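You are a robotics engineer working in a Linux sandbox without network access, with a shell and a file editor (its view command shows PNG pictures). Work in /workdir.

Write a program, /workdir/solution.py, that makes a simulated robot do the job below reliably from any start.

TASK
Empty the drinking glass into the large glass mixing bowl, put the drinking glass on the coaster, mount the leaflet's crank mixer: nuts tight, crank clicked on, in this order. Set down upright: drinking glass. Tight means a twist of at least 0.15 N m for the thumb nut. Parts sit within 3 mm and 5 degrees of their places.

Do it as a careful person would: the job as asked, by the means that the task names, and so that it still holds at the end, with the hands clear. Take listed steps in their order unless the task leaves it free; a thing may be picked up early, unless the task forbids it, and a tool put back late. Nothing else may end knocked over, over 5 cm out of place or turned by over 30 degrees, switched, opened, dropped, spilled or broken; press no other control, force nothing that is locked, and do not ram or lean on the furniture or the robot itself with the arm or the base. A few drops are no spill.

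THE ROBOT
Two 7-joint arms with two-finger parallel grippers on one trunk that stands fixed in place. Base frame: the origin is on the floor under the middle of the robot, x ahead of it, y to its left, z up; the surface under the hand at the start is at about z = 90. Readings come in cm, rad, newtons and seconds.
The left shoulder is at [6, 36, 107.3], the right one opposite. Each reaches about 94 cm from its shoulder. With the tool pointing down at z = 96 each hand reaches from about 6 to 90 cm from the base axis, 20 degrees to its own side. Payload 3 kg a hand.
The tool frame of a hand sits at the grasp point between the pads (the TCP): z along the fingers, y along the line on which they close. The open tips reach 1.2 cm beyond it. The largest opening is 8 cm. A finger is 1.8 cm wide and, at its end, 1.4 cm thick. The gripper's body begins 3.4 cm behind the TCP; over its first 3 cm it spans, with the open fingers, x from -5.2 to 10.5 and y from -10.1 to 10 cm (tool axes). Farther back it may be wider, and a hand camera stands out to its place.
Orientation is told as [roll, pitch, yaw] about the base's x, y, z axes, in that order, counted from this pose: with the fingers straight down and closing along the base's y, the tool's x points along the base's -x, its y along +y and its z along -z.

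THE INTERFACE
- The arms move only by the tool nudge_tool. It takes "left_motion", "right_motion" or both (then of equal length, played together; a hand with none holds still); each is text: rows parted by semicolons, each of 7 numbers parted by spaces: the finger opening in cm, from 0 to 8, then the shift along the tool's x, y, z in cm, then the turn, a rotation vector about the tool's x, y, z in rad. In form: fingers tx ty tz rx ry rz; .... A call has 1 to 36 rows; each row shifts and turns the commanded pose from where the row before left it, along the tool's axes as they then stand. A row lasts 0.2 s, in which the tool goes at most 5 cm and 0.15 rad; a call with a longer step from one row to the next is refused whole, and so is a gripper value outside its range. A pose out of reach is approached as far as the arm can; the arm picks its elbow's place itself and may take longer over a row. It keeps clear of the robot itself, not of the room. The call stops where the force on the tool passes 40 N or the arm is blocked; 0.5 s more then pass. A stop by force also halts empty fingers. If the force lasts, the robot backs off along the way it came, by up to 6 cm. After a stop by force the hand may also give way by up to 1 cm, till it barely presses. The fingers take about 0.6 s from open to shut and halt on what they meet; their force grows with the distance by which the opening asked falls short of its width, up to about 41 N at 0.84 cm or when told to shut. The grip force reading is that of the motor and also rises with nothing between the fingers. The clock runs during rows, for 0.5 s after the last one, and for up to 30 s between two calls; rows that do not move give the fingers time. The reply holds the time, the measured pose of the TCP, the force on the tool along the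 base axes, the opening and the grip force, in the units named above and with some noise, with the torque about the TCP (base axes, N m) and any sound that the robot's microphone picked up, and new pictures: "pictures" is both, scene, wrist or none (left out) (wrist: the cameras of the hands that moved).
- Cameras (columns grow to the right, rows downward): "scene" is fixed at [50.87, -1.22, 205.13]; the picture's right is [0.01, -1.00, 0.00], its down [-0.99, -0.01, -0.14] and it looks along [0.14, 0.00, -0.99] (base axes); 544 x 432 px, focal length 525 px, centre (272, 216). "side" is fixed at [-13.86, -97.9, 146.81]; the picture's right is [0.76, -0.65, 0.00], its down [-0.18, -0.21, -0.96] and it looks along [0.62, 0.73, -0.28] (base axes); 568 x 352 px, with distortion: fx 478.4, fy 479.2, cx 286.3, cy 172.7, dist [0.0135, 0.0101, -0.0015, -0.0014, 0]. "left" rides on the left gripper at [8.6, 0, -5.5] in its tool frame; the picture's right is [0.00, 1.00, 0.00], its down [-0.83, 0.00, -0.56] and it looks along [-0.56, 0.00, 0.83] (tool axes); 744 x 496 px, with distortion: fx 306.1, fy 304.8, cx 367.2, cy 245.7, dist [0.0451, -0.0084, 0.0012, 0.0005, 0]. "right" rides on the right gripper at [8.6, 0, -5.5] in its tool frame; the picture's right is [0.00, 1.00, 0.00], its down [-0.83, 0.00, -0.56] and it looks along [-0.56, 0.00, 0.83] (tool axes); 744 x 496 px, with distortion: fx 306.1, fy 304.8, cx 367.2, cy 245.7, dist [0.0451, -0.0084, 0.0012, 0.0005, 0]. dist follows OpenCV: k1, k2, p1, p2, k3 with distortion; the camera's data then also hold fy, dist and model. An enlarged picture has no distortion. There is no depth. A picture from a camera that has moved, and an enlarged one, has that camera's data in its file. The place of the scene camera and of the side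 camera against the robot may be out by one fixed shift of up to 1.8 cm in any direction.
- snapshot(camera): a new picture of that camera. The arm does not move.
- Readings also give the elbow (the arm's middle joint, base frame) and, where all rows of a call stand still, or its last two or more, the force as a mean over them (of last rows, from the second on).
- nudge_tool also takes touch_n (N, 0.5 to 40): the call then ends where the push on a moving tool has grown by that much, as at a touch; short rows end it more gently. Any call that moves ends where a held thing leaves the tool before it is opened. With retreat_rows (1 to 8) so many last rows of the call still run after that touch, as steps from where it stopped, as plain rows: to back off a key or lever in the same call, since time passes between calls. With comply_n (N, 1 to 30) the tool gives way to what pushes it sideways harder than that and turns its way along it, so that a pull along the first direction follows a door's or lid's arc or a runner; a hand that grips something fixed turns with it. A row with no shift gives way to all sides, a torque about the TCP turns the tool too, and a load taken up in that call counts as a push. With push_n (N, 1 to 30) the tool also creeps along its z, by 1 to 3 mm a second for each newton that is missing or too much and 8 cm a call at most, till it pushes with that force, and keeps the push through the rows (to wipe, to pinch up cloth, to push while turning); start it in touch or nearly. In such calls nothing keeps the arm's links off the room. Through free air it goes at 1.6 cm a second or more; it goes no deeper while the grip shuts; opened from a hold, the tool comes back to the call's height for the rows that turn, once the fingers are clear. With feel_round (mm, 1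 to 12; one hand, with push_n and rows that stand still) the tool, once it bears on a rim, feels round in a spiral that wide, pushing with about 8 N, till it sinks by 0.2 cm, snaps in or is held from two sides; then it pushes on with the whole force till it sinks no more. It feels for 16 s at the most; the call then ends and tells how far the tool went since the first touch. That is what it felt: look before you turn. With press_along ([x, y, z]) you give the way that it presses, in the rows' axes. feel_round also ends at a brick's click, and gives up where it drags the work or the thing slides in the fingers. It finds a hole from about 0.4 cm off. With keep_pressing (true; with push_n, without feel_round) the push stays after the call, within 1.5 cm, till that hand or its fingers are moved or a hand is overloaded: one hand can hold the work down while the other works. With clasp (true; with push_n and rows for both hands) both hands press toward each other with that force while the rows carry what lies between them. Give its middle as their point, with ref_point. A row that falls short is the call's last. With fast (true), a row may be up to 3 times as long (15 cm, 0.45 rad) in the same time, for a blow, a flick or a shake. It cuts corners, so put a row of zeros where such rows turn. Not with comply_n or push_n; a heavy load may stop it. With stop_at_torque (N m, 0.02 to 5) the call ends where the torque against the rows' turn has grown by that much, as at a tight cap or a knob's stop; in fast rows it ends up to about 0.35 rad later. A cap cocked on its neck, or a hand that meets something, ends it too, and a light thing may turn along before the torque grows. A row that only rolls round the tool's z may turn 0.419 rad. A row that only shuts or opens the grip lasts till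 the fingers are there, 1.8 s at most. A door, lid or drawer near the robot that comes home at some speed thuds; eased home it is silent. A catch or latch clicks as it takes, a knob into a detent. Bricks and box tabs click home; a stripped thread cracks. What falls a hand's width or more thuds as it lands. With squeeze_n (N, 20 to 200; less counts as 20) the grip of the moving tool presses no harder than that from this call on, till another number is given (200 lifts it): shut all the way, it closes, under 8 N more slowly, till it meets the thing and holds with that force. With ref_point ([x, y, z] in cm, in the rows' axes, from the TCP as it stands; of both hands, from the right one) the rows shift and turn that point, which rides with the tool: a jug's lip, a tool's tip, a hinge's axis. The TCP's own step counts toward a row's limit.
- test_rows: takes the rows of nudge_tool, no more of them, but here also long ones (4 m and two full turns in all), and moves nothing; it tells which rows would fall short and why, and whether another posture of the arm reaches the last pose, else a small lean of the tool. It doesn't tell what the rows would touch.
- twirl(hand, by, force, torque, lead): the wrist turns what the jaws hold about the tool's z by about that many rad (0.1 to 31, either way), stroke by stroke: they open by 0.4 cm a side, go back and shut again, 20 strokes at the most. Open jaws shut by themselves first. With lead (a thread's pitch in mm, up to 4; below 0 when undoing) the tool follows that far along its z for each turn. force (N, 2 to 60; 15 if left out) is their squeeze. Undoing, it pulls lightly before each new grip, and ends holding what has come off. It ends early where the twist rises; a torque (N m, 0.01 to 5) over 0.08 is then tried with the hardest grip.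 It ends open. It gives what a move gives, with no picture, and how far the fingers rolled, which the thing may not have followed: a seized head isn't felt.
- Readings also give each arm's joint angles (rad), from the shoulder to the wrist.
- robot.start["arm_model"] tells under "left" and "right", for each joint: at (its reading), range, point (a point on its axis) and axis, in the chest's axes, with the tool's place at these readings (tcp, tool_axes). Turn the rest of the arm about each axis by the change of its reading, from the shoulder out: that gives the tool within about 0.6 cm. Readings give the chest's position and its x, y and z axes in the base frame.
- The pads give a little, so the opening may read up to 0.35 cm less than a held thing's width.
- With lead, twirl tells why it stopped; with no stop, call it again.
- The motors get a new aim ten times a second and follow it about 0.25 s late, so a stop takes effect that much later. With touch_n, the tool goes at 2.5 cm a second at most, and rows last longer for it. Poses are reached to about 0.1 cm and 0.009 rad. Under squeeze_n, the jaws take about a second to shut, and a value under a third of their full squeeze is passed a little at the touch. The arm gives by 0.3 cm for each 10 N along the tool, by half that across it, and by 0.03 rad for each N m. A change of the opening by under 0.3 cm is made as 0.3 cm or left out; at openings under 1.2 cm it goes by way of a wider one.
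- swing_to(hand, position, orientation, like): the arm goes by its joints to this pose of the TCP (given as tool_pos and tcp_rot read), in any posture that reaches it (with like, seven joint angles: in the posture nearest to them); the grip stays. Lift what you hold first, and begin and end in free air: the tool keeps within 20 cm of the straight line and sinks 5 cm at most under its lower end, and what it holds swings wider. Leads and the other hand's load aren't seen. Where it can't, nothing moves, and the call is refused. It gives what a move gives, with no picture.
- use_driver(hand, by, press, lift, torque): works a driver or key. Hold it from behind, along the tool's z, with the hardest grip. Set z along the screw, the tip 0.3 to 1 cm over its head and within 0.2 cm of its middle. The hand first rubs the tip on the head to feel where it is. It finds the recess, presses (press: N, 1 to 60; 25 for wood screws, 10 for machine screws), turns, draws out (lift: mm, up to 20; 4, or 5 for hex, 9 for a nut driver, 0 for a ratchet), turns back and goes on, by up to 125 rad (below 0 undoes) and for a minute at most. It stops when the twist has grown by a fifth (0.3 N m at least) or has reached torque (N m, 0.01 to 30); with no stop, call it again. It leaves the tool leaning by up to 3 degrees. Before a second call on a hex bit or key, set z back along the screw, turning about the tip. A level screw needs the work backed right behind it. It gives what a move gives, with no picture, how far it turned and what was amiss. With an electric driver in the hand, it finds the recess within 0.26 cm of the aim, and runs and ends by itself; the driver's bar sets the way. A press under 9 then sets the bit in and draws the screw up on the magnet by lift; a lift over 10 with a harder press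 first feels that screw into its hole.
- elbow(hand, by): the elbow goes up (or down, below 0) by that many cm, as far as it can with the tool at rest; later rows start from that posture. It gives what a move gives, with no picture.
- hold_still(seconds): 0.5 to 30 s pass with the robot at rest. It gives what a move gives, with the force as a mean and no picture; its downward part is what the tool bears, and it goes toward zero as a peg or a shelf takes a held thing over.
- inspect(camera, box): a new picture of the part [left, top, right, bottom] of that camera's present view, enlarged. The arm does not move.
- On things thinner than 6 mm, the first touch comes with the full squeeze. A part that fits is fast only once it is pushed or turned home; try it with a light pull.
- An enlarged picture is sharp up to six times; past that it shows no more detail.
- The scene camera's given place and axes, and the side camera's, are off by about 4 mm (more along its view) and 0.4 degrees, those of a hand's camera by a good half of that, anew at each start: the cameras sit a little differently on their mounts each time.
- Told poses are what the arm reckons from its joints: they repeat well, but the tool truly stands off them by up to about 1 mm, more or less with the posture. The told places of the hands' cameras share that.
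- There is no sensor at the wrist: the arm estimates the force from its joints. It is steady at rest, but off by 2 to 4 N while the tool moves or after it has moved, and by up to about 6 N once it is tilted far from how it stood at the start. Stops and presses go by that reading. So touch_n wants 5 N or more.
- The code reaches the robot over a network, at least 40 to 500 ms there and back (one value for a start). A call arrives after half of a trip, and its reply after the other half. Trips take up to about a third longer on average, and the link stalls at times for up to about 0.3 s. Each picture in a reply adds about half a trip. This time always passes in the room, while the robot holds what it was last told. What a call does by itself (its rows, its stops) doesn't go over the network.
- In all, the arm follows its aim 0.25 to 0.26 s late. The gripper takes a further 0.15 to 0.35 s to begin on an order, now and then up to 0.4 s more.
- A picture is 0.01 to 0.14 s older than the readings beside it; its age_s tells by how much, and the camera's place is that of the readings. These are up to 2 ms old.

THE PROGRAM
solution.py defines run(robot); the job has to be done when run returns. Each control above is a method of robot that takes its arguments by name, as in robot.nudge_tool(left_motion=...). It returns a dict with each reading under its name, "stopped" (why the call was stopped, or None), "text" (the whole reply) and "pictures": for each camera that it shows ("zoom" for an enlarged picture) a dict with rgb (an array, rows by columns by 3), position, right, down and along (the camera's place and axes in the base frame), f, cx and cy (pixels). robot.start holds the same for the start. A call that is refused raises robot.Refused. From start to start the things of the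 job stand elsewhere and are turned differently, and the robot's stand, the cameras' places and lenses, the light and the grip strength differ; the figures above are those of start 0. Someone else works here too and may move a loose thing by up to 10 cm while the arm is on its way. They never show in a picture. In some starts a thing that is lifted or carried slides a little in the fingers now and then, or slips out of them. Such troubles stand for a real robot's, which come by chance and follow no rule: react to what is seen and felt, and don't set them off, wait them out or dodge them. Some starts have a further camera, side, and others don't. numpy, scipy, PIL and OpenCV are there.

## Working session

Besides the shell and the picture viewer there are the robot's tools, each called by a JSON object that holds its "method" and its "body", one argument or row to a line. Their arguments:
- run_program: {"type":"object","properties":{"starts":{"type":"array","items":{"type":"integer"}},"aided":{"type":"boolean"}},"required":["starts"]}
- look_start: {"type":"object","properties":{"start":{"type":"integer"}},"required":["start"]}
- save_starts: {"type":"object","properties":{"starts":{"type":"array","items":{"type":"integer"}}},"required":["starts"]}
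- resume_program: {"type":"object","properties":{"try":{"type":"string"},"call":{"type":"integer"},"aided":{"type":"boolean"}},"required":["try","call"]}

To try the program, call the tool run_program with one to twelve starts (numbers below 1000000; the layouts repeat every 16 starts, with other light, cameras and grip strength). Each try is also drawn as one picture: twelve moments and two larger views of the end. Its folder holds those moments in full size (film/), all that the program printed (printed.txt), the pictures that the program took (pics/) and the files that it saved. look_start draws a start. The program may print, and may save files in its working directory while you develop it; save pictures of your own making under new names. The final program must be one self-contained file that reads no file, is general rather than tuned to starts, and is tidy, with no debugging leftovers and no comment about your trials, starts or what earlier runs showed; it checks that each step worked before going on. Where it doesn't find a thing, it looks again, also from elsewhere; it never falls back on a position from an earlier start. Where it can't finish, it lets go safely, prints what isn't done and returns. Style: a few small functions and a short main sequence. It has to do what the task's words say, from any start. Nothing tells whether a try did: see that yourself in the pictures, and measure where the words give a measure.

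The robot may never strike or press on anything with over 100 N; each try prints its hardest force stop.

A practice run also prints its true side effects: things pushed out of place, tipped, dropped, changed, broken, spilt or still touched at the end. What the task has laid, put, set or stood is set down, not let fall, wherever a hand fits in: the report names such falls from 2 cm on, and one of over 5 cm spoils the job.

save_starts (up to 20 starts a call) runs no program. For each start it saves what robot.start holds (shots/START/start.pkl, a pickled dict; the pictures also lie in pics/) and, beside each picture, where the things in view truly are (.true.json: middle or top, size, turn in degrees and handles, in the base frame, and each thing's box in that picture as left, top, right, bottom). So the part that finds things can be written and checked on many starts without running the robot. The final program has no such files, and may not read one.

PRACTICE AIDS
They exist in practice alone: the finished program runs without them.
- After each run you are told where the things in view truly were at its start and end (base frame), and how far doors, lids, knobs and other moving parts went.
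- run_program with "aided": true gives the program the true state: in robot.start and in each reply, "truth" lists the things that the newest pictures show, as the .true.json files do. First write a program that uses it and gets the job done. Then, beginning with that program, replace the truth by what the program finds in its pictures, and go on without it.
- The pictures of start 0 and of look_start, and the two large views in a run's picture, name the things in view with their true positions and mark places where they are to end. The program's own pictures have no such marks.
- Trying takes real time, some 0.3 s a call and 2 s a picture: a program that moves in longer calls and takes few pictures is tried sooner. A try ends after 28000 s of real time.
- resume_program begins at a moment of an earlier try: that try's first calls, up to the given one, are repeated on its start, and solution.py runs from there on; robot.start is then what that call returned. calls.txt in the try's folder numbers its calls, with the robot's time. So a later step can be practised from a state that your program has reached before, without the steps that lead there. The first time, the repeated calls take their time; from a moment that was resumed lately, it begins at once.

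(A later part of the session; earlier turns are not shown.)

```bash
cd /workdir; cat src/h_main.py
```

```text
# ---------------------------------------------------------------- the job

def slide_bowl(cell, moves):
    """Drags the bowl by its rim, by the first of the moves for which there is room."""
    cell.overview()
    bowl = cell.all('bowl')[0]
    room = cell.room(*cell.stack(bowl))
    for move in moves:
        swept = apply(bowl.pose, bowl.shape.cloud) + np.linspace(move / 5, move, 5)[:, None]
        if room.tree.query(swept)[0].min() > 1.2 and swept[..., 0].min() > 29:
            choices = [(arm, grasp) for arm, grasp in open_grasps(cell.arms, bowl, MOUNT, cell.failed)
                       if room.hand_gap(shift(*move) @ bowl.pose @ grasp.pose, grasp.opening) > 0.5]
            ahead = unit(move) @ bowl.pose[:3, :3]
            arm = cell.reach_for(bowl, sorted(choices, key=lambda choice: -round(ahead @ place(choice[1].pose))))
            arm.set_fingers(0)
            moved = arm.drag(move, 22)
            cell.slid += moved
            cell.relocate(bowl, shift(*moved) @ bowl.pose)
            return cell.let_go()
    raise Trouble('there is no room to slide the bowl')


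def fetch(cell, parts, suits=None):
    """Takes one of the parts and returns the arm. The bowl is slid away from one that lies too close under it."""
    if found := cell.plan(parts, suits):
        return cell.take(*found)
    kind, apart = parts[0].kind, min([(cell.all('bowl')[0].at - part.middle) * [1, 1, 0] for part in parts], key=norm)
    moves = [apply(spin, length * X) for length in (9, 5) for spin in all_ways(shift(), 24)]
    moves = [move for move in moves if move @ unit(apart) > 3 and norm(cell.slid + move) < 15]
    if kind == 'glass' or not 6 < norm(apart) < 22 or not moves:
        raise Trouble(f'no hand can get at the {kind}')
    slide_bowl(cell, sorted(moves, key=lambda move: -move @ apart))
    raise Trouble(f'the bowl had to be slid away from the {kind}')


def slide_back(cell):
    if norm(cell.slid) > 2.5:
        slide_bowl(cell, [-share * cell.slid for share in (1, 0.85, 0.7)])
    if norm(cell.slid) > 4:
        raise Trouble('the bowl is not back in its place')


def tip(cell, arm, poses):
    """Takes the glass through the poses and back, by the hold that it has then. Tells whether it has run empty."""
    glass = arm.held
    try:
        arm.go(*poses @ inv(arm.grip), step=1, angle=0.036)
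        arm.read(cell.robot.hold_still(seconds=3))
        cell.look(arm)
        return glass.pose[2, 2] < -0.1
    finally:
        arm.go(*[pose @ inv(arm.grip) for pose in poses[::-1] if pose[2, 2] > min(glass.pose[2, 2], 0.99)])


def pour(cell):
    """Empties the glass into the bowl. A glass that cannot be poured as it is held is set down and taken anew."""
    bowl, glasses = cell.all('bowl')[0], cell.all('glass')
    for _ in range(4):
        arm = cell.holder() or fetch(cell, glasses, lambda arm, grip, _: plan_pour(cell.room(*glasses), arm, grip, bowl))
        cell.make_way(arm)
        if not arm.glass_slipped and (plan := plan_pour(cell.room(), arm, arm.grip, bowl)):
            arm.go(*plan[0], step=2.5)
            cell.measure(bowl, [cell.look(arm)])
            if not arm.glass_slipped and tip(cell, arm, plan[1] @ arm.grip):
                return
        cell.put_aside(arm)
    raise Trouble('the glass does not get empty')


def mount(cell, kind, count=1):
    """Goes on till so many parts of a kind are seated."""
    if kind == 'bridge':
        cell.overview()
    for _ in range(9):
        for part in cell.others():
            if part.kind == kind != 'crank' and not part.base:
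                cell.note_seat(part)
        if sum(bool(part.base) for part in cell.all(kind)) >= count:
            return
        cell.put(cell.holder() or fetch(cell, cell.all(kind, loose=True)))
    raise Trouble(f'the {kind} does not stay in its place')


def from_above(arms, part):
    return [(arm, grasp) for arm, grasp in open_grasps(arms, part, MOUNT, []) if grasp.pose[2, 2] < -0.999]


def stroke(arm, sink, step, torque):
    """Grips the nut with the wrist wound back and turns it on. Tells whether the twist rose to torque."""
    arm.roll(arm.spare_roll()[0])
    arm.set_fingers(0)
    if abs(arm.width - arm.grasp.width) > 0.5:
        raise Trouble('the fingers have no good hold on the nut')
    stopped = arm.roll(min(12 * step, arm.spare_roll()[1]), step, sink, stop_at_torque=torque)['stopped']
    arm.set_fingers(arm.grasp.opening)
    return 'torque' in (stopped or '')


def run_down(arm, nut, gearbox):
    """Turns the nut till it is tight, follows it down and leaves the wrist as it was. Tells whether it got tight."""
    wound = arm.spare_roll()[0]
    try:
        for _ in range(14):
            sink = np.clip(apply(inv(gearbox.pose), nut.at)[2] - 0.4, 0, 0.076)
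            nut.pose = shift(z=-sink) @ nut.pose
            if stroke(arm, sink, 0.4, 0.27) and stroke(arm, 0, 0.1, 0.3) and stroke(arm, 0, 0.1, 0.27):
                return True
    finally:
        arm.set_fingers(arm.grasp.opening)
        arm.roll(arm.spare_roll()[0] - wound)


def screw(cell):
    """One hand steadies the far end of the bridge while the other turns a nut till it is felt and seen to be tight."""
    gearbox, nut = cell.all('gearbox')[0], next(nut for nut in cell.all('nut') if nut.base and not nut.tight)
    end = np.sign(apply(inv(gearbox.pose), nut.at)[0])
    helper, arm = sorted(cell.arms, key=lambda arm: arm.sign * (nut.at - gearbox.at)[1])
    cell.reach_for(gearbox, product([helper], grasps(CARRY, (-7.5 * end, 0, -0.3), 4.8, [90 - 90 * end], (-25, -20, -32))))
    cell.close(helper, gearbox)
    for highest in (0.52, 0.55, 0.6, 0.7):
        cell.reach_for(nut, from_above([arm], nut))
        firm = run_down(arm, nut, gearbox)
        views = [cell.look(arm)]
        cell.release(arm, nut)
        views.append(cell.look(arm))
        seen = [part.refit(views, [0.3, 0.3, 0.4, 0.003, 0.003, 0.05], cell.screens(part))[0] for part in (gearbox, nut)]
        height = place(seen[1] - seen[0])[2]
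        cell.measure(gearbox, views)
        nut.pose, nut.tight = gearbox.pose @ shift(STUD * end, 0, np.clip(height, 0.4, 1)), firm and height < highest
        if nut.tight:
            return cell.release(helper, gearbox)
    raise Trouble('the nut does not get tight')


def centre(cell, kind):
    """Moves the mixer back to the middle of the bowl by one of its parts, should it have shifted."""
    bowl, gearbox, handle = [cell.all(name)[0] for name in ('bowl', 'gearbox', kind)]
    for tolerance in (0.12, 0.14, 0.17, 0.2, 0.23):
        cell.measure(gearbox, [cell.overview()])
        askew = (heading(gearbox.pose[:3, 0]) % pi - pi / 2) * (handle is gearbox)
        change = shift(*bowl.at[:2]) @ turn(Z, -askew) @ shift(*-gearbox.at[:2])
        if norm((bowl.at - gearbox.at)[:2]) < tolerance and abs(askew) < 0.04:
            return
        arm = cell.reach_for(handle, from_above(cell.arms, handle))
        cell.close(arm, handle)
        arm.feel(change @ arm.pose, step=0.1)
        cell.relocate(gearbox, change @ gearbox.pose)
        cell.release(arm, handle)
    raise Trouble('the mixer does not stay in the middle of the bowl')


STEPS = [('empty the glass into the bowl', pour), ('put the glass on the coaster', mount, 'glass'),
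         ('set the bridge on the bowl', mount, 'bridge'), ('hang the first beater', mount, 'beater'),
         ('hang the second beater', mount, 'beater', 2), ('leave the bowl in its place', slide_back),
         ('put the gearbox on', mount, 'gearbox'), ('put the first nut on', mount, 'nut'), ('tighten it', screw),
         ('put the second nut on', mount, 'nut', 2), ('tighten it', screw),
         ('set the mixer straight', centre, 'gearbox'), ('click the crank on', mount, 'crank'),
         ('leave the bowl in its place', slide_back),
         ('leave the mixer in the middle of the bowl', centre, 'crank')]


def attempt(cell, step, *details):
    """Does a step and tells whether it worked. After a mishap it looks everything over and tries anew."""
    for tries in range(10):
        try:
            if tries:
                cell.let_go()
            if tries or not cell.things:
                cell.survey()
            step(cell, *details)
            return True
        except Exception as trouble:
            print(trouble)
    return False


def withdraw(cell):
    cell.let_go()
    if arm := cell.holder():
        cell.set_down(arm)
    cell.make_way()


def run(robot):
    cell = Cell(robot)
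    for done, (_, *step) in enumerate(STEPS):
        if not attempt(cell, *step):
            print('Not done:', '; '.join(name for name, *_ in STEPS[done:]))
            break
    attempt(cell, withdraw)
```

```bash
cd /workdir; python dev/mont.py 2 1 032_start86/51l 032_start86/89l 2>&1 | tail -3; cat dev/mont.py | head -40
```

```text
    else: fs = sorted(glob.glob(f'{d}/ov_{int(a.rstrip("mhf")):03d}_{a[-1] if a[-1] in "mhf" else ""}*.jpg'))
                                          ~~~^^^^^^^^^^^^^^^^^
ValueError: invalid literal for int() with base 10: '51l'
import sys
sys.path.insert(0, '/workdir/dev')
from lib import *
# mont.py cols scale run/n[mhfr][:c] ... : overlays (or raw pictures) of these calls
cols, k = int(sys.argv[1]), float(sys.argv[2]); ims = []
for a in sys.argv[3:]:
    if '/' in a: run, a = a.split('/'); d = glob.glob(f'/workdir/runs/{run}')[0]
    a, *crop = a.split(':')
    if a[-1] == 'r': fs = [shots(run)[int(a[:-1])]]
    else: fs = sorted(glob.glob(f'{d}/ov_{int(a.rstrip("mhf")):03d}_{a[-1] if a[-1] in "mhf" else ""}*.jpg'))
    im = cv2.imread(fs[0])
    if crop: im = cv2.resize(im[200:448, 186:558], None, fx=2, fy=2, interpolation=cv2.INTER_CUBIC)
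    cv2.putText(im, run[-2:] + '/' + a, (8, 480), 0, .8, (0, 255, 255), 2)
    ims.append(cv2.resize(im, (int(744 * k), int(496 * k)), interpolation=cv2.INTER_AREA))
while len(ims) % cols: ims.append(ims[0] * 0)
cv2.imwrite('/workdir/pics/m.png', np.vstack([np.hstack(ims[i:i + cols]) for i in range(0, len(ims), cols)]))
```

```bash
cd /workdir; cat src/f_plan.py
```

```text
# ---------------------------------------------------------------- planning

# What a grasp is good for; each does for the ones before it as well.
SHOVE, CARRY, MOUNT = range(3)
# pose: of the tool in the part's frame. aside: how far to the side the hand comes down before it slides in.
Grasp = namedtuple('Grasp', 'pose width opening cost use aside')
# poses: those that a part may take in the frame of the base. depth: how far above them it hovers first.
Seat = namedtuple('Seat', 'base poses depth')
# way: to a hover near the part. entry: from there to the grasp. push: a shift to make instead of taking the part.
Plan = namedtuple('Plan', 'arm grasp way entry push', defaults=[None])
ALL_ROUND = range(0, 360, 15)
REACH = 80.5
# A load at this level clears all that lies flat on the table.
LOW = TABLE + 6.5


def either_side(middle, *offsets):
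    return sorted({sign * middle + side * offset for offset in (0, *offsets) for sign in (1, -1) for side in (1, -1)})


def grasps(use, point, width, spins, leans, skews=(0,), backs=(0,), cost=0.0, spare=1.6, aside=0.0):
    """Ways to close on a point of a part. The hand is spun about the part's z, skewed about x,
    leans about its line of closing (degrees) and stands back along its fingers."""
    spins, skews, leans = [[(turn(axis, radians(angle)), abs(angle)) for angle in angles]
                           for axis, angles in ((Z, spins), (X, skews), (Y, leans))]
    centre, tips = shift(*point), [turn(Y, pi) @ shift(z=-back) for back in backs]
    return [Grasp(centre @ spun @ skewed @ leaning @ tip, width, min(width + spare, 8),
                  cost + min(skew, abs(skew - 90)) / 60 + (tip[2, 3] - backs[0]) / 2 + (use == MOUNT) * lean / 100, use, aside)
            for (spun, _), (skewed, skew), (leaning, lean), tip in product(spins, skews, leans, tips)]


def spares(shape, grasp):
    """Whether the open hand comes to a grasp without touching the part."""
    points = apply(inv(grasp.pose), shape.edges[::2, :3])
    return min(fingers(grasp.opening).distance(np.r_[points, points + Z, points + 2 * Z], 1), PALM.distance(points, 1)) > 0.22


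@lru_cache
def grasps_of(kind):
    level, across = [angle + 90 for angle in either_side(90, 10, 20)], either_side(90, *range(7, 57, 7))
    if kind == 'glass':
        sets = [grasps(MOUNT, (0, 0, 8.0), 7.8, ALL_ROUND, (0, 6, 12), aside=side) for side in (3.1, -3.1)]
    elif kind == 'bowl':
        sets = [grasps(MOUNT, apply(turn(Z, radians(spin)), (0, 11.1 * side, 9.6)), 0.5, [spin], [0], [-skew * side], spare=3)
                for spin, side, skew in product(ALL_ROUND, (1, -1), (8, 16))]
    elif kind == 'bridge':
        sets = [*[grasps(MOUNT, (x, 0, 0), 4.8, (0, 180), either_side(0, 20), cost=abs(x) / 8, spare=2.2) for x in (0, 5, -5)],
                *[grasps(CARRY, (x, 0, 2.1), 0.6, ALL_ROUND, either_side(0, 20)) for x in (STUD, -STUD)],
                *[grasps(CARRY, (x, 0, -0.5), 4.8, (0, 180), either_side(180, 20), either_side(0, 12, 24), spare=2.2)
                  for x in (0, 5, -5)],
                *[grasps(CARRY, apply(turn(Z, radians(angle)), (11.9, 0, z)), 0.6, (angle + 90, angle - 90), either_side(lean))
                  for angle in (15, -15, 165, -165) for lean, z in ((90, -2.15), (100, -2.35), (110, -2.5))]]
    elif kind == 'gearbox':
        sets = [grasps(MOUNT, (0, 0, 2.1), 4, (0, 180), either_side(0, 15), spare=2),
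                grasps(MOUNT, (0, 0, 4.7), 1, ALL_ROUND, either_side(0, 20), cost=0.5),
                grasps(CARRY, (0, 0, 4.5), 1, either_side(90, 15), either_side(55, 10), backs=[0.6], cost=0.5),
                *[grasps(CARRY, (x, 0, 0.6), 4, (0, 180), either_side(180, 20), spare=2) for x in (0, 3, -3)],
                *[grasps(CARRY, (x, 0, 1.5), 3, (90, -90), either_side(90, 20), [90], spare=2) for x in (2.6, -2.6)]]
    elif kind == 'nut':
        sets = [grasps(MOUNT, (0, 0, 1.45), 2.65, range(0, 360, 10), [0], spare=1.3),
                grasps(MOUNT, (0, 0, 1.1), 2.65, ALL_ROUND, either_side(20, 10), backs=[0.6], cost=0.3, spare=1.3),
                *[grasps(CARRY, (0, 0, z), 2.65, range(0, 360, 30), either_side(60, 4, 8, 14) + either_side(150, 4),
                         backs=(0.6, 0.95), spare=1.3)
                  for z in (0.8, 1.1, 1.35)]]
    elif kind == 'crank':
        sets = [grasps(MOUNT, (0, 0, 1.5), 2.2, (0, 180), [0]),
                grasps(CARRY, (5.6, 0, 3.6), 2.35, either_side(90, 10, 20), either_side(75, 8, 16, 24, 32), backs=(0.3, 0.6)),
                *[grasps(CARRY, point, width, (90, -90), across, (80, 90, 100), (0.3, 0.6), 0.3)
                  for point, width in (((2.9, 0, 0.55), 1.1), ((0, 0, 0.95), 1.9), ((5.6, 0, 2.3), 4.6))]]
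    else:
        sets = [*[grasps(MOUNT, (0, 0, z), 1.4, ALL_ROUND, either_side(lean), backs=[0.3 * (lean > 0)])
                  for lean, z in ((0, 1.95), (10, 1.8), (20, 1.85), (40, 1.9), (55, 1.82), (65, 1.77), (72, 1.72))],
                grasps(CARRY, (0, 0, 0.1), 3.7, level, across, either_side(0, 10, 20), (0.2, 0.7), 0.1, spare=1.3),
                grasps(CARRY, (0, 0, 1.75), 1.4, level, across, either_side(0, 12), [0.6], 0.5),
                grasps(CARRY, (0, 0, -2.65), 0.5, level, either_side(90, 7, 14), either_side(0, 12), [0.6], 0.4, spare=2),
                grasps(CARRY, (0, 0, -0.5), 1.8, (0, 180), across, range(69, 112, 7), [2.25], 0.7, spare=1.4),
                grasps(CARRY, (0, 0, -7.2), 2.7, level, across, either_side(0, 9), (0.3, 0.7), 0.6, spare=2),
                grasps(SHOVE, (0, 0, -7), 2.7, level, across, either_side(36, 9, 18), (0.3, 0.7), spare=2.8)]
    return [grasp for grasp in sum(sets, []) if grasp.use == MOUNT or spares(SHAPES[kind], grasp)]


class Room:
    """Points on all that is in the way, and the test of moves against them."""

    def __init__(self, things, clutter):
        self.points = np.vstack([clutter, *[apply(thing.pose, thing.shape.cloud) for thing in things]])
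        self.tree, self.bowls = cKDTree(self.points), [thing for thing in things if thing.kind == 'bowl']
        self.ceiling = 2 + max(apply(thing.pose, thing.shape.corners)[:, 2].max() for thing in things if thing.kind != 'leaflet')

    def gap(self, shape, pose):
        corners = apply(pose, shape.corners)
        low, high = corners.min(0), corners.max(0)
        if low[2] < TABLE:
            return -1
        near = self.points[self.tree.query_ball_point((low + high) / 2, norm(high - low) / 2 + 1)]
        return shape.distance(apply(inv(pose), near[near[:, 2] > low[2] - 2]), min(1.5, low[2] - TABLE))

    def hand_gap(self, tool, opening):
        return self.gap(PALM, tool) if self.gap(fingers(opening), tool) > 0.14 else -1

    def grasp_gap(self, tool, opening):
        """As hand_gap, but it also counts how near the fingers come to what stands beside them."""
        return min(self.hand_gap(tool, opening), 1.5 * self.gap(fingers(opening), shift(z=0.9) @ tool))

    def shows(self, part, tool):
        """Whether the hand's camera sees enough of a part on the table past the bowl."""
        return part.middle[2] > TABLE + 4 or all(
            bowl.shape.hides(apply(inv(bowl.pose) @ part.pose, part.shape.cloud), apply(inv(bowl.pose) @ tool, CAMERA)).mean() < 0.55
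            for bowl in self.bowls)

    def arm_gap(self, arm, joints):
        tool, pivots, _ = arm.forward(joints)
        balls = np.r_[[apply(tool, -21 * Z)], np.linspace(pivots[5], pivots[3], 6)]
        return np.minimum(self.tree.query(balls)[0], balls[:, 2] - TABLE).min() - 6.5

    def trace(self, arm, joints, way, opening, load=None, least=0.25):
        """The joint angles at the end of a way of tool poses, or None if it is blocked or out of reach.

        load: the shape of what is held and its pose in the hand."""
        legs = [between(*pair, 1.8, 0.12) for pair in zip(way, way[1:])]
        for pose in [pose for leg in legs for pose in leg[::-3][::-1]]:
            joints = arm.solve(pose, joints)
            if joints is None or joints[5] < 0.2 or self.arm_gap(arm, joints) < 0:
                return None
        for pose in sum(legs, [])[::-1]:
            if self.hand_gap(pose, opening) < least or load and self.gap(load[0], pose @ load[1]) < 0.1:
                return None
        return joints

    def raised(self, arm, tool, load=None, level=None):
        """The pose above tool at which the hand and its load pass over a level, or else everything, drawn in to be in reach."""
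        corners = np.vstack([PALM.corners, 1.5 * Z, *([apply(load[1], load[0].corners)] if load else [])])
        tool = shift(z=max(0, (level or self.ceiling) - apply(tool, corners)[:, 2].min())) @ tool
        inward = unit((arm.pivots[0] - place(tool)) * [1, 1, 0])
        return shift(*inward * max(0, arm.stretch(tool) - 79) * 1.15) @ tool

    def is_roomy(self, start, end, opening, load):
        return all(min(self.hand_gap(pose, opening), self.gap(load[0], pose @ load[1])) > 1.4
                   for pose in between(start, end, 2, 0.15))

    def ways(self, arm, start, end, opening, load):
        """Ways between two tool poses: straight if they are near, or else over the top.

        Where the table is free, a load is carried low, or at least turned there, so that it cannot fall far."""
        if norm(place(end) - place(start)) < 4 and norm(rotvec(end, start)) < 0.3:
            yield [end]
        first, last = self.raised(arm, start, load), self.raised(arm, end, load)
        upright = load and load[0] is SHAPES['glass']
        if load and start[2, 3] < first[2, 3] - 2:
            turned = shift(*place(start @ load[1] - end @ load[1])) @ end
            low, low_turned, low_end = [self.raised(arm, pose, load, LOW) for pose in (start, turned, end)]
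            if place(end @ load[1])[2] < LOW and self.is_roomy(low, low_end, opening, load):
                yield [low, low_end, end]
            if not upright and self.is_roomy(low, low_turned, opening, load):
                yield [low, low_turned, self.raised(arm, low_turned, load), last, end]
        yield [first, last, end]
        middle = (place(first) + place(last) + place(arm.park)) / 3 * [1, 1, 0] + Z * max(first[2, 3], last[2, 3])
        lean = turn(Z, -heading(-start[:3, 0])) @ shift(*-place(start)) @ start if upright else turn(Y, pi)
        for yaw in (0, pi / 2, -pi / 2):
            yield [first, self.raised(arm, shift(*middle) @ turn(Z, yaw) @ lean, load), last, end]

    def route(self, arm, joints, start, end, opening, load=None, least=0.25):
        """The first way from one tool pose to another that is free and in reach, and the joint angles then, or None."""
        for way in self.ways(arm, start, end, opening, load):
            if (reached := self.trace(arm, joints, [start, *way], opening, load, least)) is not None:
                return way, reached


def entries(tool, part_pose, grasp):
    """Ways by which the open hand may come to a grasp, as shifts of the tool."""
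    along = tool[:3, 2]
    if grasp.aside:
        aside = np.cross(tool[:3, 1], -part_pose[:3, 2]) * grasp.aside
        return [[aside + 5 * Z, aside]]
    ways = [[-5 * along], [-3 * along], [-10 * along]]
    if abs(tool[2, 1]) < 0.2 and along[2] > -0.95:
        ways += [[4 * Z], [(0.5 * Z - 7 * unit(along * [1, 1, 0])), 0.5 * Z]]
    return ways


def exit_steps(arm, tool, part_pose, grasp):
    """The shifts by which the open hand draws off a part; a short one at the end of the arm's reach."""
    ways = [steps[::-1] for steps in entries(tool, part_pose, grasp)[:2]]
    return ways[0] if arm.stretch(shift(*ways[0][-1]) @ tool) < REACH - 0.5 else ways[-1]


def plan_entry(room, arm, part, grasp, least):
    """The way to a hover near the part, the way on to the grasp and the joint angles there, or None."""
    tool = part.pose @ grasp.pose
    for steps in entries(tool, part.pose, grasp):
        entry = [shift(*step) @ tool for step in steps] + [tool]
        if arm.stretch(entry[0]) < REACH and room.hand_gap(entry[0], grasp.opening) > least and room.shows(part, entry[0]):
            route = room.route(arm, arm.joints, arm.pose, entry[0], grasp.opening, None, least)
            if route and (joints := room.trace(arm, route[1], entry, grasp.opening, None, least)) is not None:
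                return route[0], entry, joints


def plan_lift(room, arm, joints, tool, part, grip, width, least):
    """The way up off the table with a part, if need be first sideways, and the joint angles then, or None."""
    load = part.shape, grip
    slides = [[1.3 * Z, (reach * cos(angle), reach * sin(angle), 1.3)] for reach in (3, 6, 10, 14) for angle in radians(ALL_ROUND)]
    for steps in [[10.5 * Z if part.hangs else 2.5 * Z], *slides]:
        lift = [shift(*step) @ tool for step in steps]
        if min(room.hand_gap(lift[-1], width), room.gap(part.shape, lift[-1] @ grip) + least - 0.1) > least:
            low, high = [room.raised(arm, lift[-1], load, level) for level in (LOW, None)]
            reached = room.trace(arm, joints, [lift[0], *lift, low], width, load, least)
            if reached is not None and room.trace(arm, reached, [low, high], width, load, least) is not None:
                return [*lift, low], reached


def release_opening(grasp):
    return min(grasp.width + 1, 8)


def rests(part):
    """Sets of poses in which a part may be put by on the table, each one a step further from how it is mounted.

    From a pose that is tilted, it topples the way that it leans."""
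    if part.kind in BARS and part.pose[2, 2] < 0.5:
        rolls = [(0.4, 0.7), (2.5, 2.9)] if part.kind == 'bridge' else [(0,), (pi / 2, 2.8)]
        return [[pose for roll in group for side in (1, -1) for pose in all_ways(resting(part.kind, turn(X, roll * side)), 12)]
                for group in rolls]
    if part.kind == 'nut':
        return [[shift(z=z) @ pose @ spin for tilt in tilts for pose in all_ways(resting('nut', turn(Y, tilt)), 12)
                 for spin in all_ways(shift(), 12)] for tilts, z in (((0.2, 0.78), 0), ([1.75], 0.5))]
    poses = {'beater': [turn(Y, 1.48)], 'crank': [shift(), part.pose]}.get(part.kind, [shift()])
    return [all_ways(resting(part.kind, pose), 12) for pose in poses]


def toppled(kind, pose):
    """The pose into which a long part falls when it is let go on its edge."""
    if kind not in BARS:
        return pose
    roll = np.arctan2(pose[2, 1], pose[2, 2])
    rest = np.sign(roll) * (abs(roll) > 1) * (2.5 if kind == 'bridge' else pi / 2)
    return shift(*place(pose)[:2], TABLE) @ resting(kind, turn(Z, heading(pose[:3, 0])) @ turn(X, rest))


def above_table(tools):
    """Which of the tool poses point downward enough and keep the hand's body off the table."""
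    return (tools[:, 2, 2] < -0.25) & ((tools[:, 2, :3] @ PALM.corners.T).min(1) + tools[:, 2, 3] > TABLE + 0.3)


def landings(room, arm, grasp, grip, seats, slack=0.0):
    """Where a hand can put its load: its gap there, the seat, the load's pose on that, and the way down and off again.

    slack: how far above the seat the hand may have to stop."""
    for seat in seats:
        tools = seat.base.pose @ seat.poses @ inv(grip)
        for pose, tool in compress(zip(seat.poses, tools), above_table(shift(z=slack) @ tools)):
            steps = seat.depth * Z, slack * Z, *exit_steps(arm, tool, tool @ grip, grasp)
            way = [shift(*step) @ tool for step in steps]
            if max(map(arm.stretch, way)) < REACH + slack and (gap := room.hand_gap(way[1], release_opening(grasp))) > 0.3:
                yield gap, seat, pose, way


def plan_delivery(room, arm, joints, lead, shape, grip, grasp, seats, suits=None, slack=0.0):
    """The seat, the part's pose on it and the way to a hover over that from the end of the way lead, or None."""
    def effort(gap, seat, pose, way):
        # A place far from the table's edge is worth a longer way.
        return norm(rotvec(way[1], lead[-1])) / 3 + norm(place(way[1] - lead[-1])) / 80 - place(way[1] @ grip)[0] / 30 - gap
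    for _, seat, pose, way in sorted(landings(room, arm, grasp, grip, seats, slack), key=lambda choice: effort(*choice))[:14]:
        route = room.route(arm, joints, lead[-1], way[0], grasp.width, (shape, grip))
        if route and room.trace(arm, route[1], way, release_opening(grasp)) is not None and arm.reaches([*lead, *route[0], *way]):
            if not suits or suits(arm, grip, seat.base.pose @ pose):
                return seat, pose, route[0]


def open_grasps(arms, part, use, failed):
    """The arms and grasps for a part that are in reach, clear of the table and unlike the failed ones, handiest first."""
    choices = [grasp for grasp in grasps_of(part.kind) if grasp.use >= use]
    tools = part.pose @ np.array([grasp.pose for grasp in choices])
    usable = above_table(tools)
    for tool in failed:
        usable &= norm((tools - tool) @ np.diag([6, 6, 6, 1]), axis=(1, 2)) > 2.5
    efforts = [grasp.cost for grasp in choices] + tools[:, 2, 2] + 0.1 * tools[:, 0, 0] + abs(tools[:, 2, 1])
    ranked = []
    for arm in arms:
        stretch = norm(tools[:, :3, 3] - 21 * tools[:, :3, 2] - arm.pivots[0], axis=1)
        ranked += [(efforts[i] + max(0, stretch[i] - 60) / 40, arm, choices[i])
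                   for i in np.flatnonzero(usable & (stretch < REACH))]
    return [(arm, grasp) for _, arm, grasp in sorted(ranked, key=lambda choice: choice[0])]


def plan_move(room, choices, part, seats, suits=None, margins=(1.0, 0.6, 0.3)):
    """The first of the choices of arm and grasp that takes a part to one of the seats, with most room, or None."""
    @lru_cache(None)
    def gap_of(index):
        arm, grasp = choices[index]
        gap = room.grasp_gap(part.pose @ grasp.pose, grasp.opening)
        return gap if gap > 0 and any(landings(room, arm, grasp, inv(grasp.pose), seats)) else -1
    for least in margins:
        tries = 0
        for index, (arm, grasp) in enumerate(choices):
            if gap_of(index) < least or (tries := tries + 1) > 10 and tries % 5:
                continue
            if entry := plan_entry(room, arm, part, grasp, least):
                grip = inv(grasp.pose)
                lift = plan_lift(room, arm, entry[2], entry[1][-1], part, grip, grasp.width, least)
                if lift and plan_delivery(room, arm, lift[1], entry[0] + entry[1] + lift[0], part.shape, grip, grasp, seats, suits):
                    return Plan(arm, grasp, *entry[:2])
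            if tries > 80:
                break


def plan_shove(room, choices, part):
    """A plan that pushes a lying beater out into the open with the hand loosely round it, or None."""
    tall = cKDTree(room.points[room.points[:, 2] > TABLE + 7, :2])
    for least, (arm, grasp) in product((0.8, 0.3), choices):
        tool = part.pose @ grasp.pose
        astride = abs(grasp.pose[1, 1]) > 0.55
        if astride and room.hand_gap(tool, grasp.opening) > least and (entry := plan_entry(room, arm, part, grasp, least)):
            pushes = [part.pose[:3, 1] * length + 0.1 * Z for length in (7, -7, 5, -5)]
            for push in sorted(pushes, key=lambda push: -tall.query((place(tool) + push)[:2])[0])[:2]:
                if room.trace(arm, entry[2], [tool, shift(*push) @ tool], grasp.opening, None, least) is not None:
                    return Plan(arm, grasp, *entry[:2], push)


def plan_pour(room, arm, grip, bowl):
    """The way to the bowl and the tool poses that tip the glass over it, away from the camera, or None."""
    load, tilts = (SHAPES['glass'], grip), np.arange(0, 109, 4)
    lip = shift(-4.06, 0, -10.8) @ turn(Z, -heading(-grip[0]))
    inward = unit((arm.pivots[0] - bowl.at) * [1, 1, 0])
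    for rise, draw, swing in product((0, 1.5, 3, 4.5), (0, 2.5, 5), radians([-60, -45, -75, -30, -90, 60, 45, 75])):
        way = [shift(*bowl.at + inward * (draw + np.interp(tilt, (0, 30), (6, 0)))
                     + Z * np.interp(tilt, (0, 65), (23.5, 15 + rise))) @ turn(Z, heading(inward) + swing)
               @ turn(Y, radians(tilt)) @ lip @ inv(grip) for tilt in tilts]
        if room.hand_gap(way[-1], 8) > 1 and (route := room.route(arm, arm.joints, arm.pose, way[0], 8, load)):
            if room.trace(arm, route[1], way, 8, load, 1) is not None and arm.reaches(route[0] + way):
                return route[0], way
```

```bash
cd /workdir; cat src/e_arm.py src/b_shapes.py
```

```text
# ---------------------------------------------------------------- the arms

HOME = [0, -0.8, -0.2, 2.3, -0.1, 1.6, -0.1]


class Arm:
    """An arm with its kinematics, its camera and the thing that it holds.

    grip: the held thing's pose in the tool's frame. exit: the way out while the hand is round a thing at rest."""

    def __init__(self, robot, side):
        start, model = robot.start, robot.start['arm_model'][side]
        chest = frame(start['chest axes'], start['chest position'])
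        self.robot, self.side, self.sign = robot, side, 1 if side == 'left' else -1
        self.zero, self.limits = np.array(model['at']), np.array(model['range']) + [0.1, -0.1]
        self.limits[3, 0] = 0.6
        self.pivots, self.axes = apply(chest, model['point']), unit(np.array(model['axis'])) @ chest[:3, :3].T
        self.twists = np.array([np.pad(np.cross(axis, [X, Y, Z, -pivot]).T, ((0, 1), (0, 0)))
                                for axis, pivot in zip(self.axes, self.pivots)])
        self.tip = chest @ frame(model['tool_axes'], model['tcp'])
        self.park = tool_pose((35, 45 * self.sign, 125))
        self.held = self.held_width = self.grasp = self.grip = None
        self.opening, self.correction, self.exit = 8.0, np.eye(4), []
        self.read(start)

    def read(self, reply):
        self.reply, self.joints = reply, np.array(reply[self.side + '_joint angles'])
        self.pose = tool_pose(reply[self.side + '_tool_pos'], *reply[self.side + '_tcp_rot'][::-1])
        self.width = reply[self.side + '_opening']
        if self.held:
            self.held.pose = self.pose @ self.grip
        return reply

    def forward(self, joints):
        """The tool's pose and each joint's pivot and axis."""
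        angles = (joints - self.zero)[:, None, None]
        turns = np.eye(4) + sin(angles) * self.twists + (1 - cos(angles)) * self.twists @ self.twists
        links = np.array(list(accumulate(turns, np.matmul)))
        pivots, axes = np.einsum('nij,knj->kni', links[:, :3, :3], [self.pivots, self.axes])
        return links[-1] @ self.tip, pivots + links[:, :3, 3], axes

    def solve(self, goal, joints):
        """The joint angles with which the arm comes to goal from these, or None."""
        for _ in range(14):
            pose, pivots, axes = self.forward(joints)
            error = np.r_[(place(goal) - place(pose)) / 30, rotvec(goal, pose)]
            if norm(error) < 0.003:
                return joints
            slopes = np.c_[np.cross(axes, place(pose) - pivots) / 30, axes]
            free = (2 * abs(self.limits.T - joints).min(0)).clip(0.05, 1)[:, None] * slopes
            step = free @ np.linalg.solve(slopes.T @ free + 1e-3 * np.eye(6), error * min(1, 0.4 / norm(error)))
            joints = (joints + step).clip(*self.limits.T)

    def stretch(self, tool):
        """How far the wrist is from the shoulder."""
        return norm(apply(tool, -21 * Z) - self.pivots[0])

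    def rows(self, way, step, angle):
        poses = [self.pose]
        for pose in way:
            poses += between(poses[-1], pose, step, angle)
        return [[*place(change), *rotvec(change)] for change in inv(poses[:-1]) @ poses[1:]]

    def motion(self, rows):
        return {self.side + '_motion': '; '.join(' '.join(f'{value:.4f}' for value in (self.opening, *row)) for row in rows)}

    def reaches(self, way):
        """Whether the robot says that the arm can follow a way from where it is."""
        rows = np.array(self.rows(way, 100, 2))[:36]
        allowed = (norm(rows[:, :3], axis=1).cumsum() < 390) & (norm(rows[:, 3:], axis=1).cumsum() < 12)
        return 'short' not in self.robot.test_rows(**self.motion(rows[allowed]))['text']

    def send(self, rows, **options):
        return self.read(self.robot.nudge_tool(**self.motion(rows), pictures='none', **options))

    def move(self, *way, step=4.0, angle=0.12, **options):
        """Goes through the poses. Tells whether it came through without a stop."""
        rows = self.rows(way, step, angle)
        for first in range(0, len(rows), 36):
            if self.send(rows[first:first + 36], **options)['stopped']:
                return False
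        return norm(place(self.pose) - place(way[-1])) < 1.5

    def go(self, *way, **options):
        if not self.move(*way, **options) and (self.reply['stopped'] or not self.move(way[-1], **options)):
            raise Trouble(f"the {self.side} arm fell short: {self.reply['stopped'] or 'out of reach'}")

    def feel(self, *way, step=0.25):
        """Goes gently through the poses, up to a touch. Tells how far short of the last one it stopped."""
        self.move(*way, step=step, angle=0.03, touch_n=6)
        return norm(place(self.pose) - place(way[-1]))

    def creep(self, pose):
        """Feels its way to a pose and tells whether it got there. One touch alone may be noise."""
        return any(self.feel(pose) < 0.6 for _ in range(2))

    def drag(self, move, force):
        """Shifts the hand with what it is round, up to a force. Tells how far it came."""
        start = place(self.pose)
        self.move(shift(*move) @ self.pose, step=0.4, touch_n=force)
        self.exit = [shift(*place(self.pose) - start) @ pose for pose in self.exit]
        return (place(self.pose) - start) * [1, 1, 0]

    def swing_home(self):
        """Rises clear of the table and goes by the joints to the parking place, in the usual posture."""
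        self.move(shift(z=max(0, 123 - self.pose[2, 3])) @ self.pose)
        if self.pose[2, 3] < 117:
            raise Trouble(f'the {self.side} arm cannot rise')
        self.read(self.robot.swing_to(hand=self.side, position=place(self.park).tolist(), orientation=[0, 0, 0], like=HOME))

    def spare_roll(self):
        """How far the wrist can still roll back and on about the tool's z."""
        tool, _, axes = self.forward(self.joints)
        return np.sort((self.limits[6] + [0.15, -0.15] - self.joints[6]) * np.sign(axes[6] @ tool[:3, 2]))

    def roll(self, angle, step=0.4, sink=0.0, **options):
        count = int(abs(angle) / step) + 1
        return self.send([(0, 0, sink, 0, 0, 0)] + [(0, 0, 0, 0, 0, angle / count)] * count, **options)

    def set_fingers(self, opening):
        self.opening = min(opening, 8)
        self.send(np.zeros((1, 6)))

    @property
    def load(self):
        return self.held and (self.held.shape, self.grip)

    @property
    def glass_slipped(self):
        return self.held.kind == 'glass' and self.held.distance(self.pose @ inv(self.grasp.pose)) > 1.2

    def snapshot(self):
        return self.robot.snapshot(camera=self.side)['pictures'][self.side]

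    def view(self, picture, pose, with_load=True):
        screens = [(fingers(round(self.width, 1)), pose)]
        if with_load and self.held and self.held.kind != 'glass':
            screens.append((self.held.shape, pose @ self.grip))
        return View(picture, pose @ self.correction @ inv(pose), screens)

    def calibrate(self, shots):
        """Finds the camera's true place from pictures of the open fingers, each with the tool's pose."""
        views = [View(picture, inv(pose)) for picture, pose in shots]
        fits = [fit(OPEN_PADS, shift(*views[0].camera[:3, 2] * depth), views, [0.5] * 3 + [0.003] * 3,
                    (0.5, 0.25, 0.12, 0.06, 0.03), shift(*views[0].eye)) for depth in (0, -0.5, 0.5, -1, 1)]
        self.correction = inv(max(fits, key=lambda found: found[1])[0])


def both_ends(items):
    return items + [(tone, points * [-1, -1, 1]) for tone, points in items]


def arc_piece(inner, outer, low, high, start, end):
    return np.vstack([circle(r, z, count=3, start=start, end=end) for r in (inner, outer) for z in (low, high)])


def bowl_shape(radius, rim, height):
    def wall(levels, count):
        shares = np.interp(levels, [0, 0.15, 0.3, 0.5, 0.75, 1], [0.45, 0.62, 0.75, 0.87, 0.96, 1])
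        return lathe(*zip(radius * shares, height * np.array(levels)), count=count)
    return Shape([(HIDDEN, wall([0, 0.3, 0.6, 0.87], 20))], [(RIM, circle(rim, height - 0.15, count=120))],
                 [wall(np.linspace(0, 1, 14), 120)], spacing=4)


def board_shape(length, width, *pieces):
    top = list(product(np.arange(-length / 2, length / 2, 0.8), np.arange(-width / 2, width / 2, 0.8), [0.8]))
    return Shape([(PLAIN, box(length / 2, width / 2, (0, 0.8))), *pieces], bulk=[top], spacing=0.5)


def leaflet_shape():
    """A leaning sheet, known by its edges and by the first and the last of its pictures."""
    face = shift(-9.65) @ turn(Y, -pi / 3)
    prints = [circle(4.2, 0, 6.9, -15.1, 40), circle(4.45, 0, 0, 15.1, 40) * [0.78, 1, 1] + 19.5 * X]
    sheet = list(product(np.linspace(0, 30.6, 36), np.linspace(-21, 21, 50), [0]))
    return Shape([(PLAIN, apply(face, box((0.4, 30.6), 21, (-0.1, 0))))], [(PLAIN, apply(face, loop)) for loop in prints * 2],
                 [apply(face, sheet)], spacing=1)


STUD, HOLE = 8.2, 2.15
KNOB, COLLAR = (DARK, lathe((1.33, 0.62), (1.33, 1.48), (1.24, 1.6))), (HIDDEN, lathe((0.7, 0), (0.7, 0.62), count=12))

# Small features that matter are listed several times, to weigh more in a fit.
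SHAPES = {
    'bridge': Shape(both_ends([(PLAIN, lathe((0.9, 0), (0.9, 0.6), x=STUD)),
                               *[(PLAIN, lathe((0.3, 0.6), (0.3, 2.65), (0.2, 2.8), x=STUD, count=12))] * 6,
                               *[(HIDDEN, arc_piece(inner, 12.2, low, high, start, start + 0.24))
                                 for inner, low, high in ((10.4, -1, -0.4), (11.65, -2.2, -1)) for start in (-0.36, -0.12, 0.12)]])
                    + [(PLAIN, box(10.8, 2.4, (-1, 0)))],
                    both_ends([(PLAIN, circle(1.575, 0, HOLE, count=36)), *[(PLAIN, circle(1.575, -1, HOLE, count=36)[::-1])] * 3])),
    'gearbox': Shape([(RED, box(9.6, 2, (0, 0.4))),
                      (RED, np.vstack([box(4.04 - inset, 2.07 - inset, (0.4, z))
                                       for inset, z in ((0, 2.6), (0.07, 2.82), (0.24, 2.95), (0.44, 2.97))])),
                      (PLAIN, lathe((1.1, 3), (1.1, 3.28))), (PLAIN, lathe((0.49, 3.28), (0.49, 4.55), (0.38, 4.7)))],
                     both_ends([(PLAIN, circle(0.39, 0.4, STUD, count=16)), (PLAIN, circle(0.39, 0, STUD, count=16)[::-1])]) * 5),
    'beater': Shape([(DARK, lathe((1.88, 0), (1.88, 0.4))), (DARK, lathe((1.5, 0), (1.5, -0.85), (1.2, -1.4))),
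                     (PLAIN, lathe((0.7, 0.4), (0.7, 1.85), (0.45, 2.1), count=16)),
                     (PLAIN, lathe((0.25, -1.4), (0.25, -3.85), count=12)),
                     (PLAIN, lathe((0.25, -3.85), (1.05, -5.5), (1.35, -6.9), (1.35, -8.1), (0.88, -9.2), (0.1, -9.6), count=16))]),
    'nut': Shape([KNOB, COLLAR], [(PLAIN, circle(0.32, 1.6, count=12))] * 3),
    'crank': Shape([(PLAIN, lathe((1.1, 0), (1.1, 1.9))), (PLAIN, box((0.85, 6.25), 0.65, (0, 1.1))),
                    (DARK, lathe((0.65, 1.1), (1.2, 3.3), (1.2, 4.05), (0.8, 4.6), x=5.6))]),
    'glass': Shape([(HIDDEN, lathe((3, 0), (4.06, 10.6)))], [(RIM, circle(4.0, 10.8, count=72))]),
    'bowl': bowl_shape(11.4, 11.08, 10.3),
    'side bowl': bowl_shape(9.9, 9.7, 9.0),
    'coaster': Shape([(PLAIN, lathe((4.8, 0), (4.8, 0.6), count=48))]),
    'mixer board': board_shape(34, 23, (PLAIN, box((3.8, 15.8), (-8.4, -4), (10.7, 11.2))),
                               *[(PLAIN, box(0.27, 0.27, (0.8, 10.7)) + (9.8 + x, y - 6.2, 0))
                                 for x, y in product((-5.7, 5.7), (-1.9, 1.9))]),
    'crank board': board_shape(13, 15, *[(PLAIN, lathe((0.25, 0.8), (0.25, 1.6), x=-3.5, y=y, count=8)) for y in (-3.5, 3.5)]),
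    'leaflet': leaflet_shape(),
}

# Points within a nut's brass collar and within its black knob, each with the piece that may hide them.
NUT_MARKS = [(True, lathe((0.5, 0.1), (0.5, 0.35), count=12), Shape([KNOB])),
             (False, lathe((1.05, 0.85), (0.55, 1.45), count=12), Shape([COLLAR]))]

PALM = Shape([(HIDDEN, points) for points in (
    np.r_[box(1.8, 9.6, (-3.4, -3.4)), box(2.1, 10.2, (-4.4, -10.7))], box((-5.2, -2), 1.6, (-8.4, -4.4)),
    box((7.3, 10.9), 1.3, (-8.6, -4.9)), np.r_[box((2, 4), 0.8, (-10.7, -9)), box((8, 9), 0.8, (-8.6, -7))],
    lathe((4.6, -9.5), (4.6, -17), count=12), box(3, 9.5, (-16, -10.7)))], spacing=2)


CAMERA = (8.6, 0, -5.5)


@lru_cache
def fingers(opening):
    pad = box(0.9, (0, 1.35), (-0.6, 1.2))
    shank = np.r_[box(0.9, (0.7, 1.35), (-0.6, -0.6)), box(1.05, (0.7, 2.45), (-2.2, -3.4))]
    return Shape(both_ends([(HIDDEN, points + Y * opening / 2) for points in (pad, shank)]), spacing=2)


# The dark sides of the open pads that face the camera, without their ragged inner edges.
OPEN_PADS = Shape([(DARK, box((0.89, 0.9), (4.2 * side, 4.87 * side), (-0.56, 0.92))) for side in (1, -1)], spacing=0.05)
OPEN_PADS.tones[abs(OPEN_PADS.edges[:, 1]) < 4.25] = HIDDEN
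```

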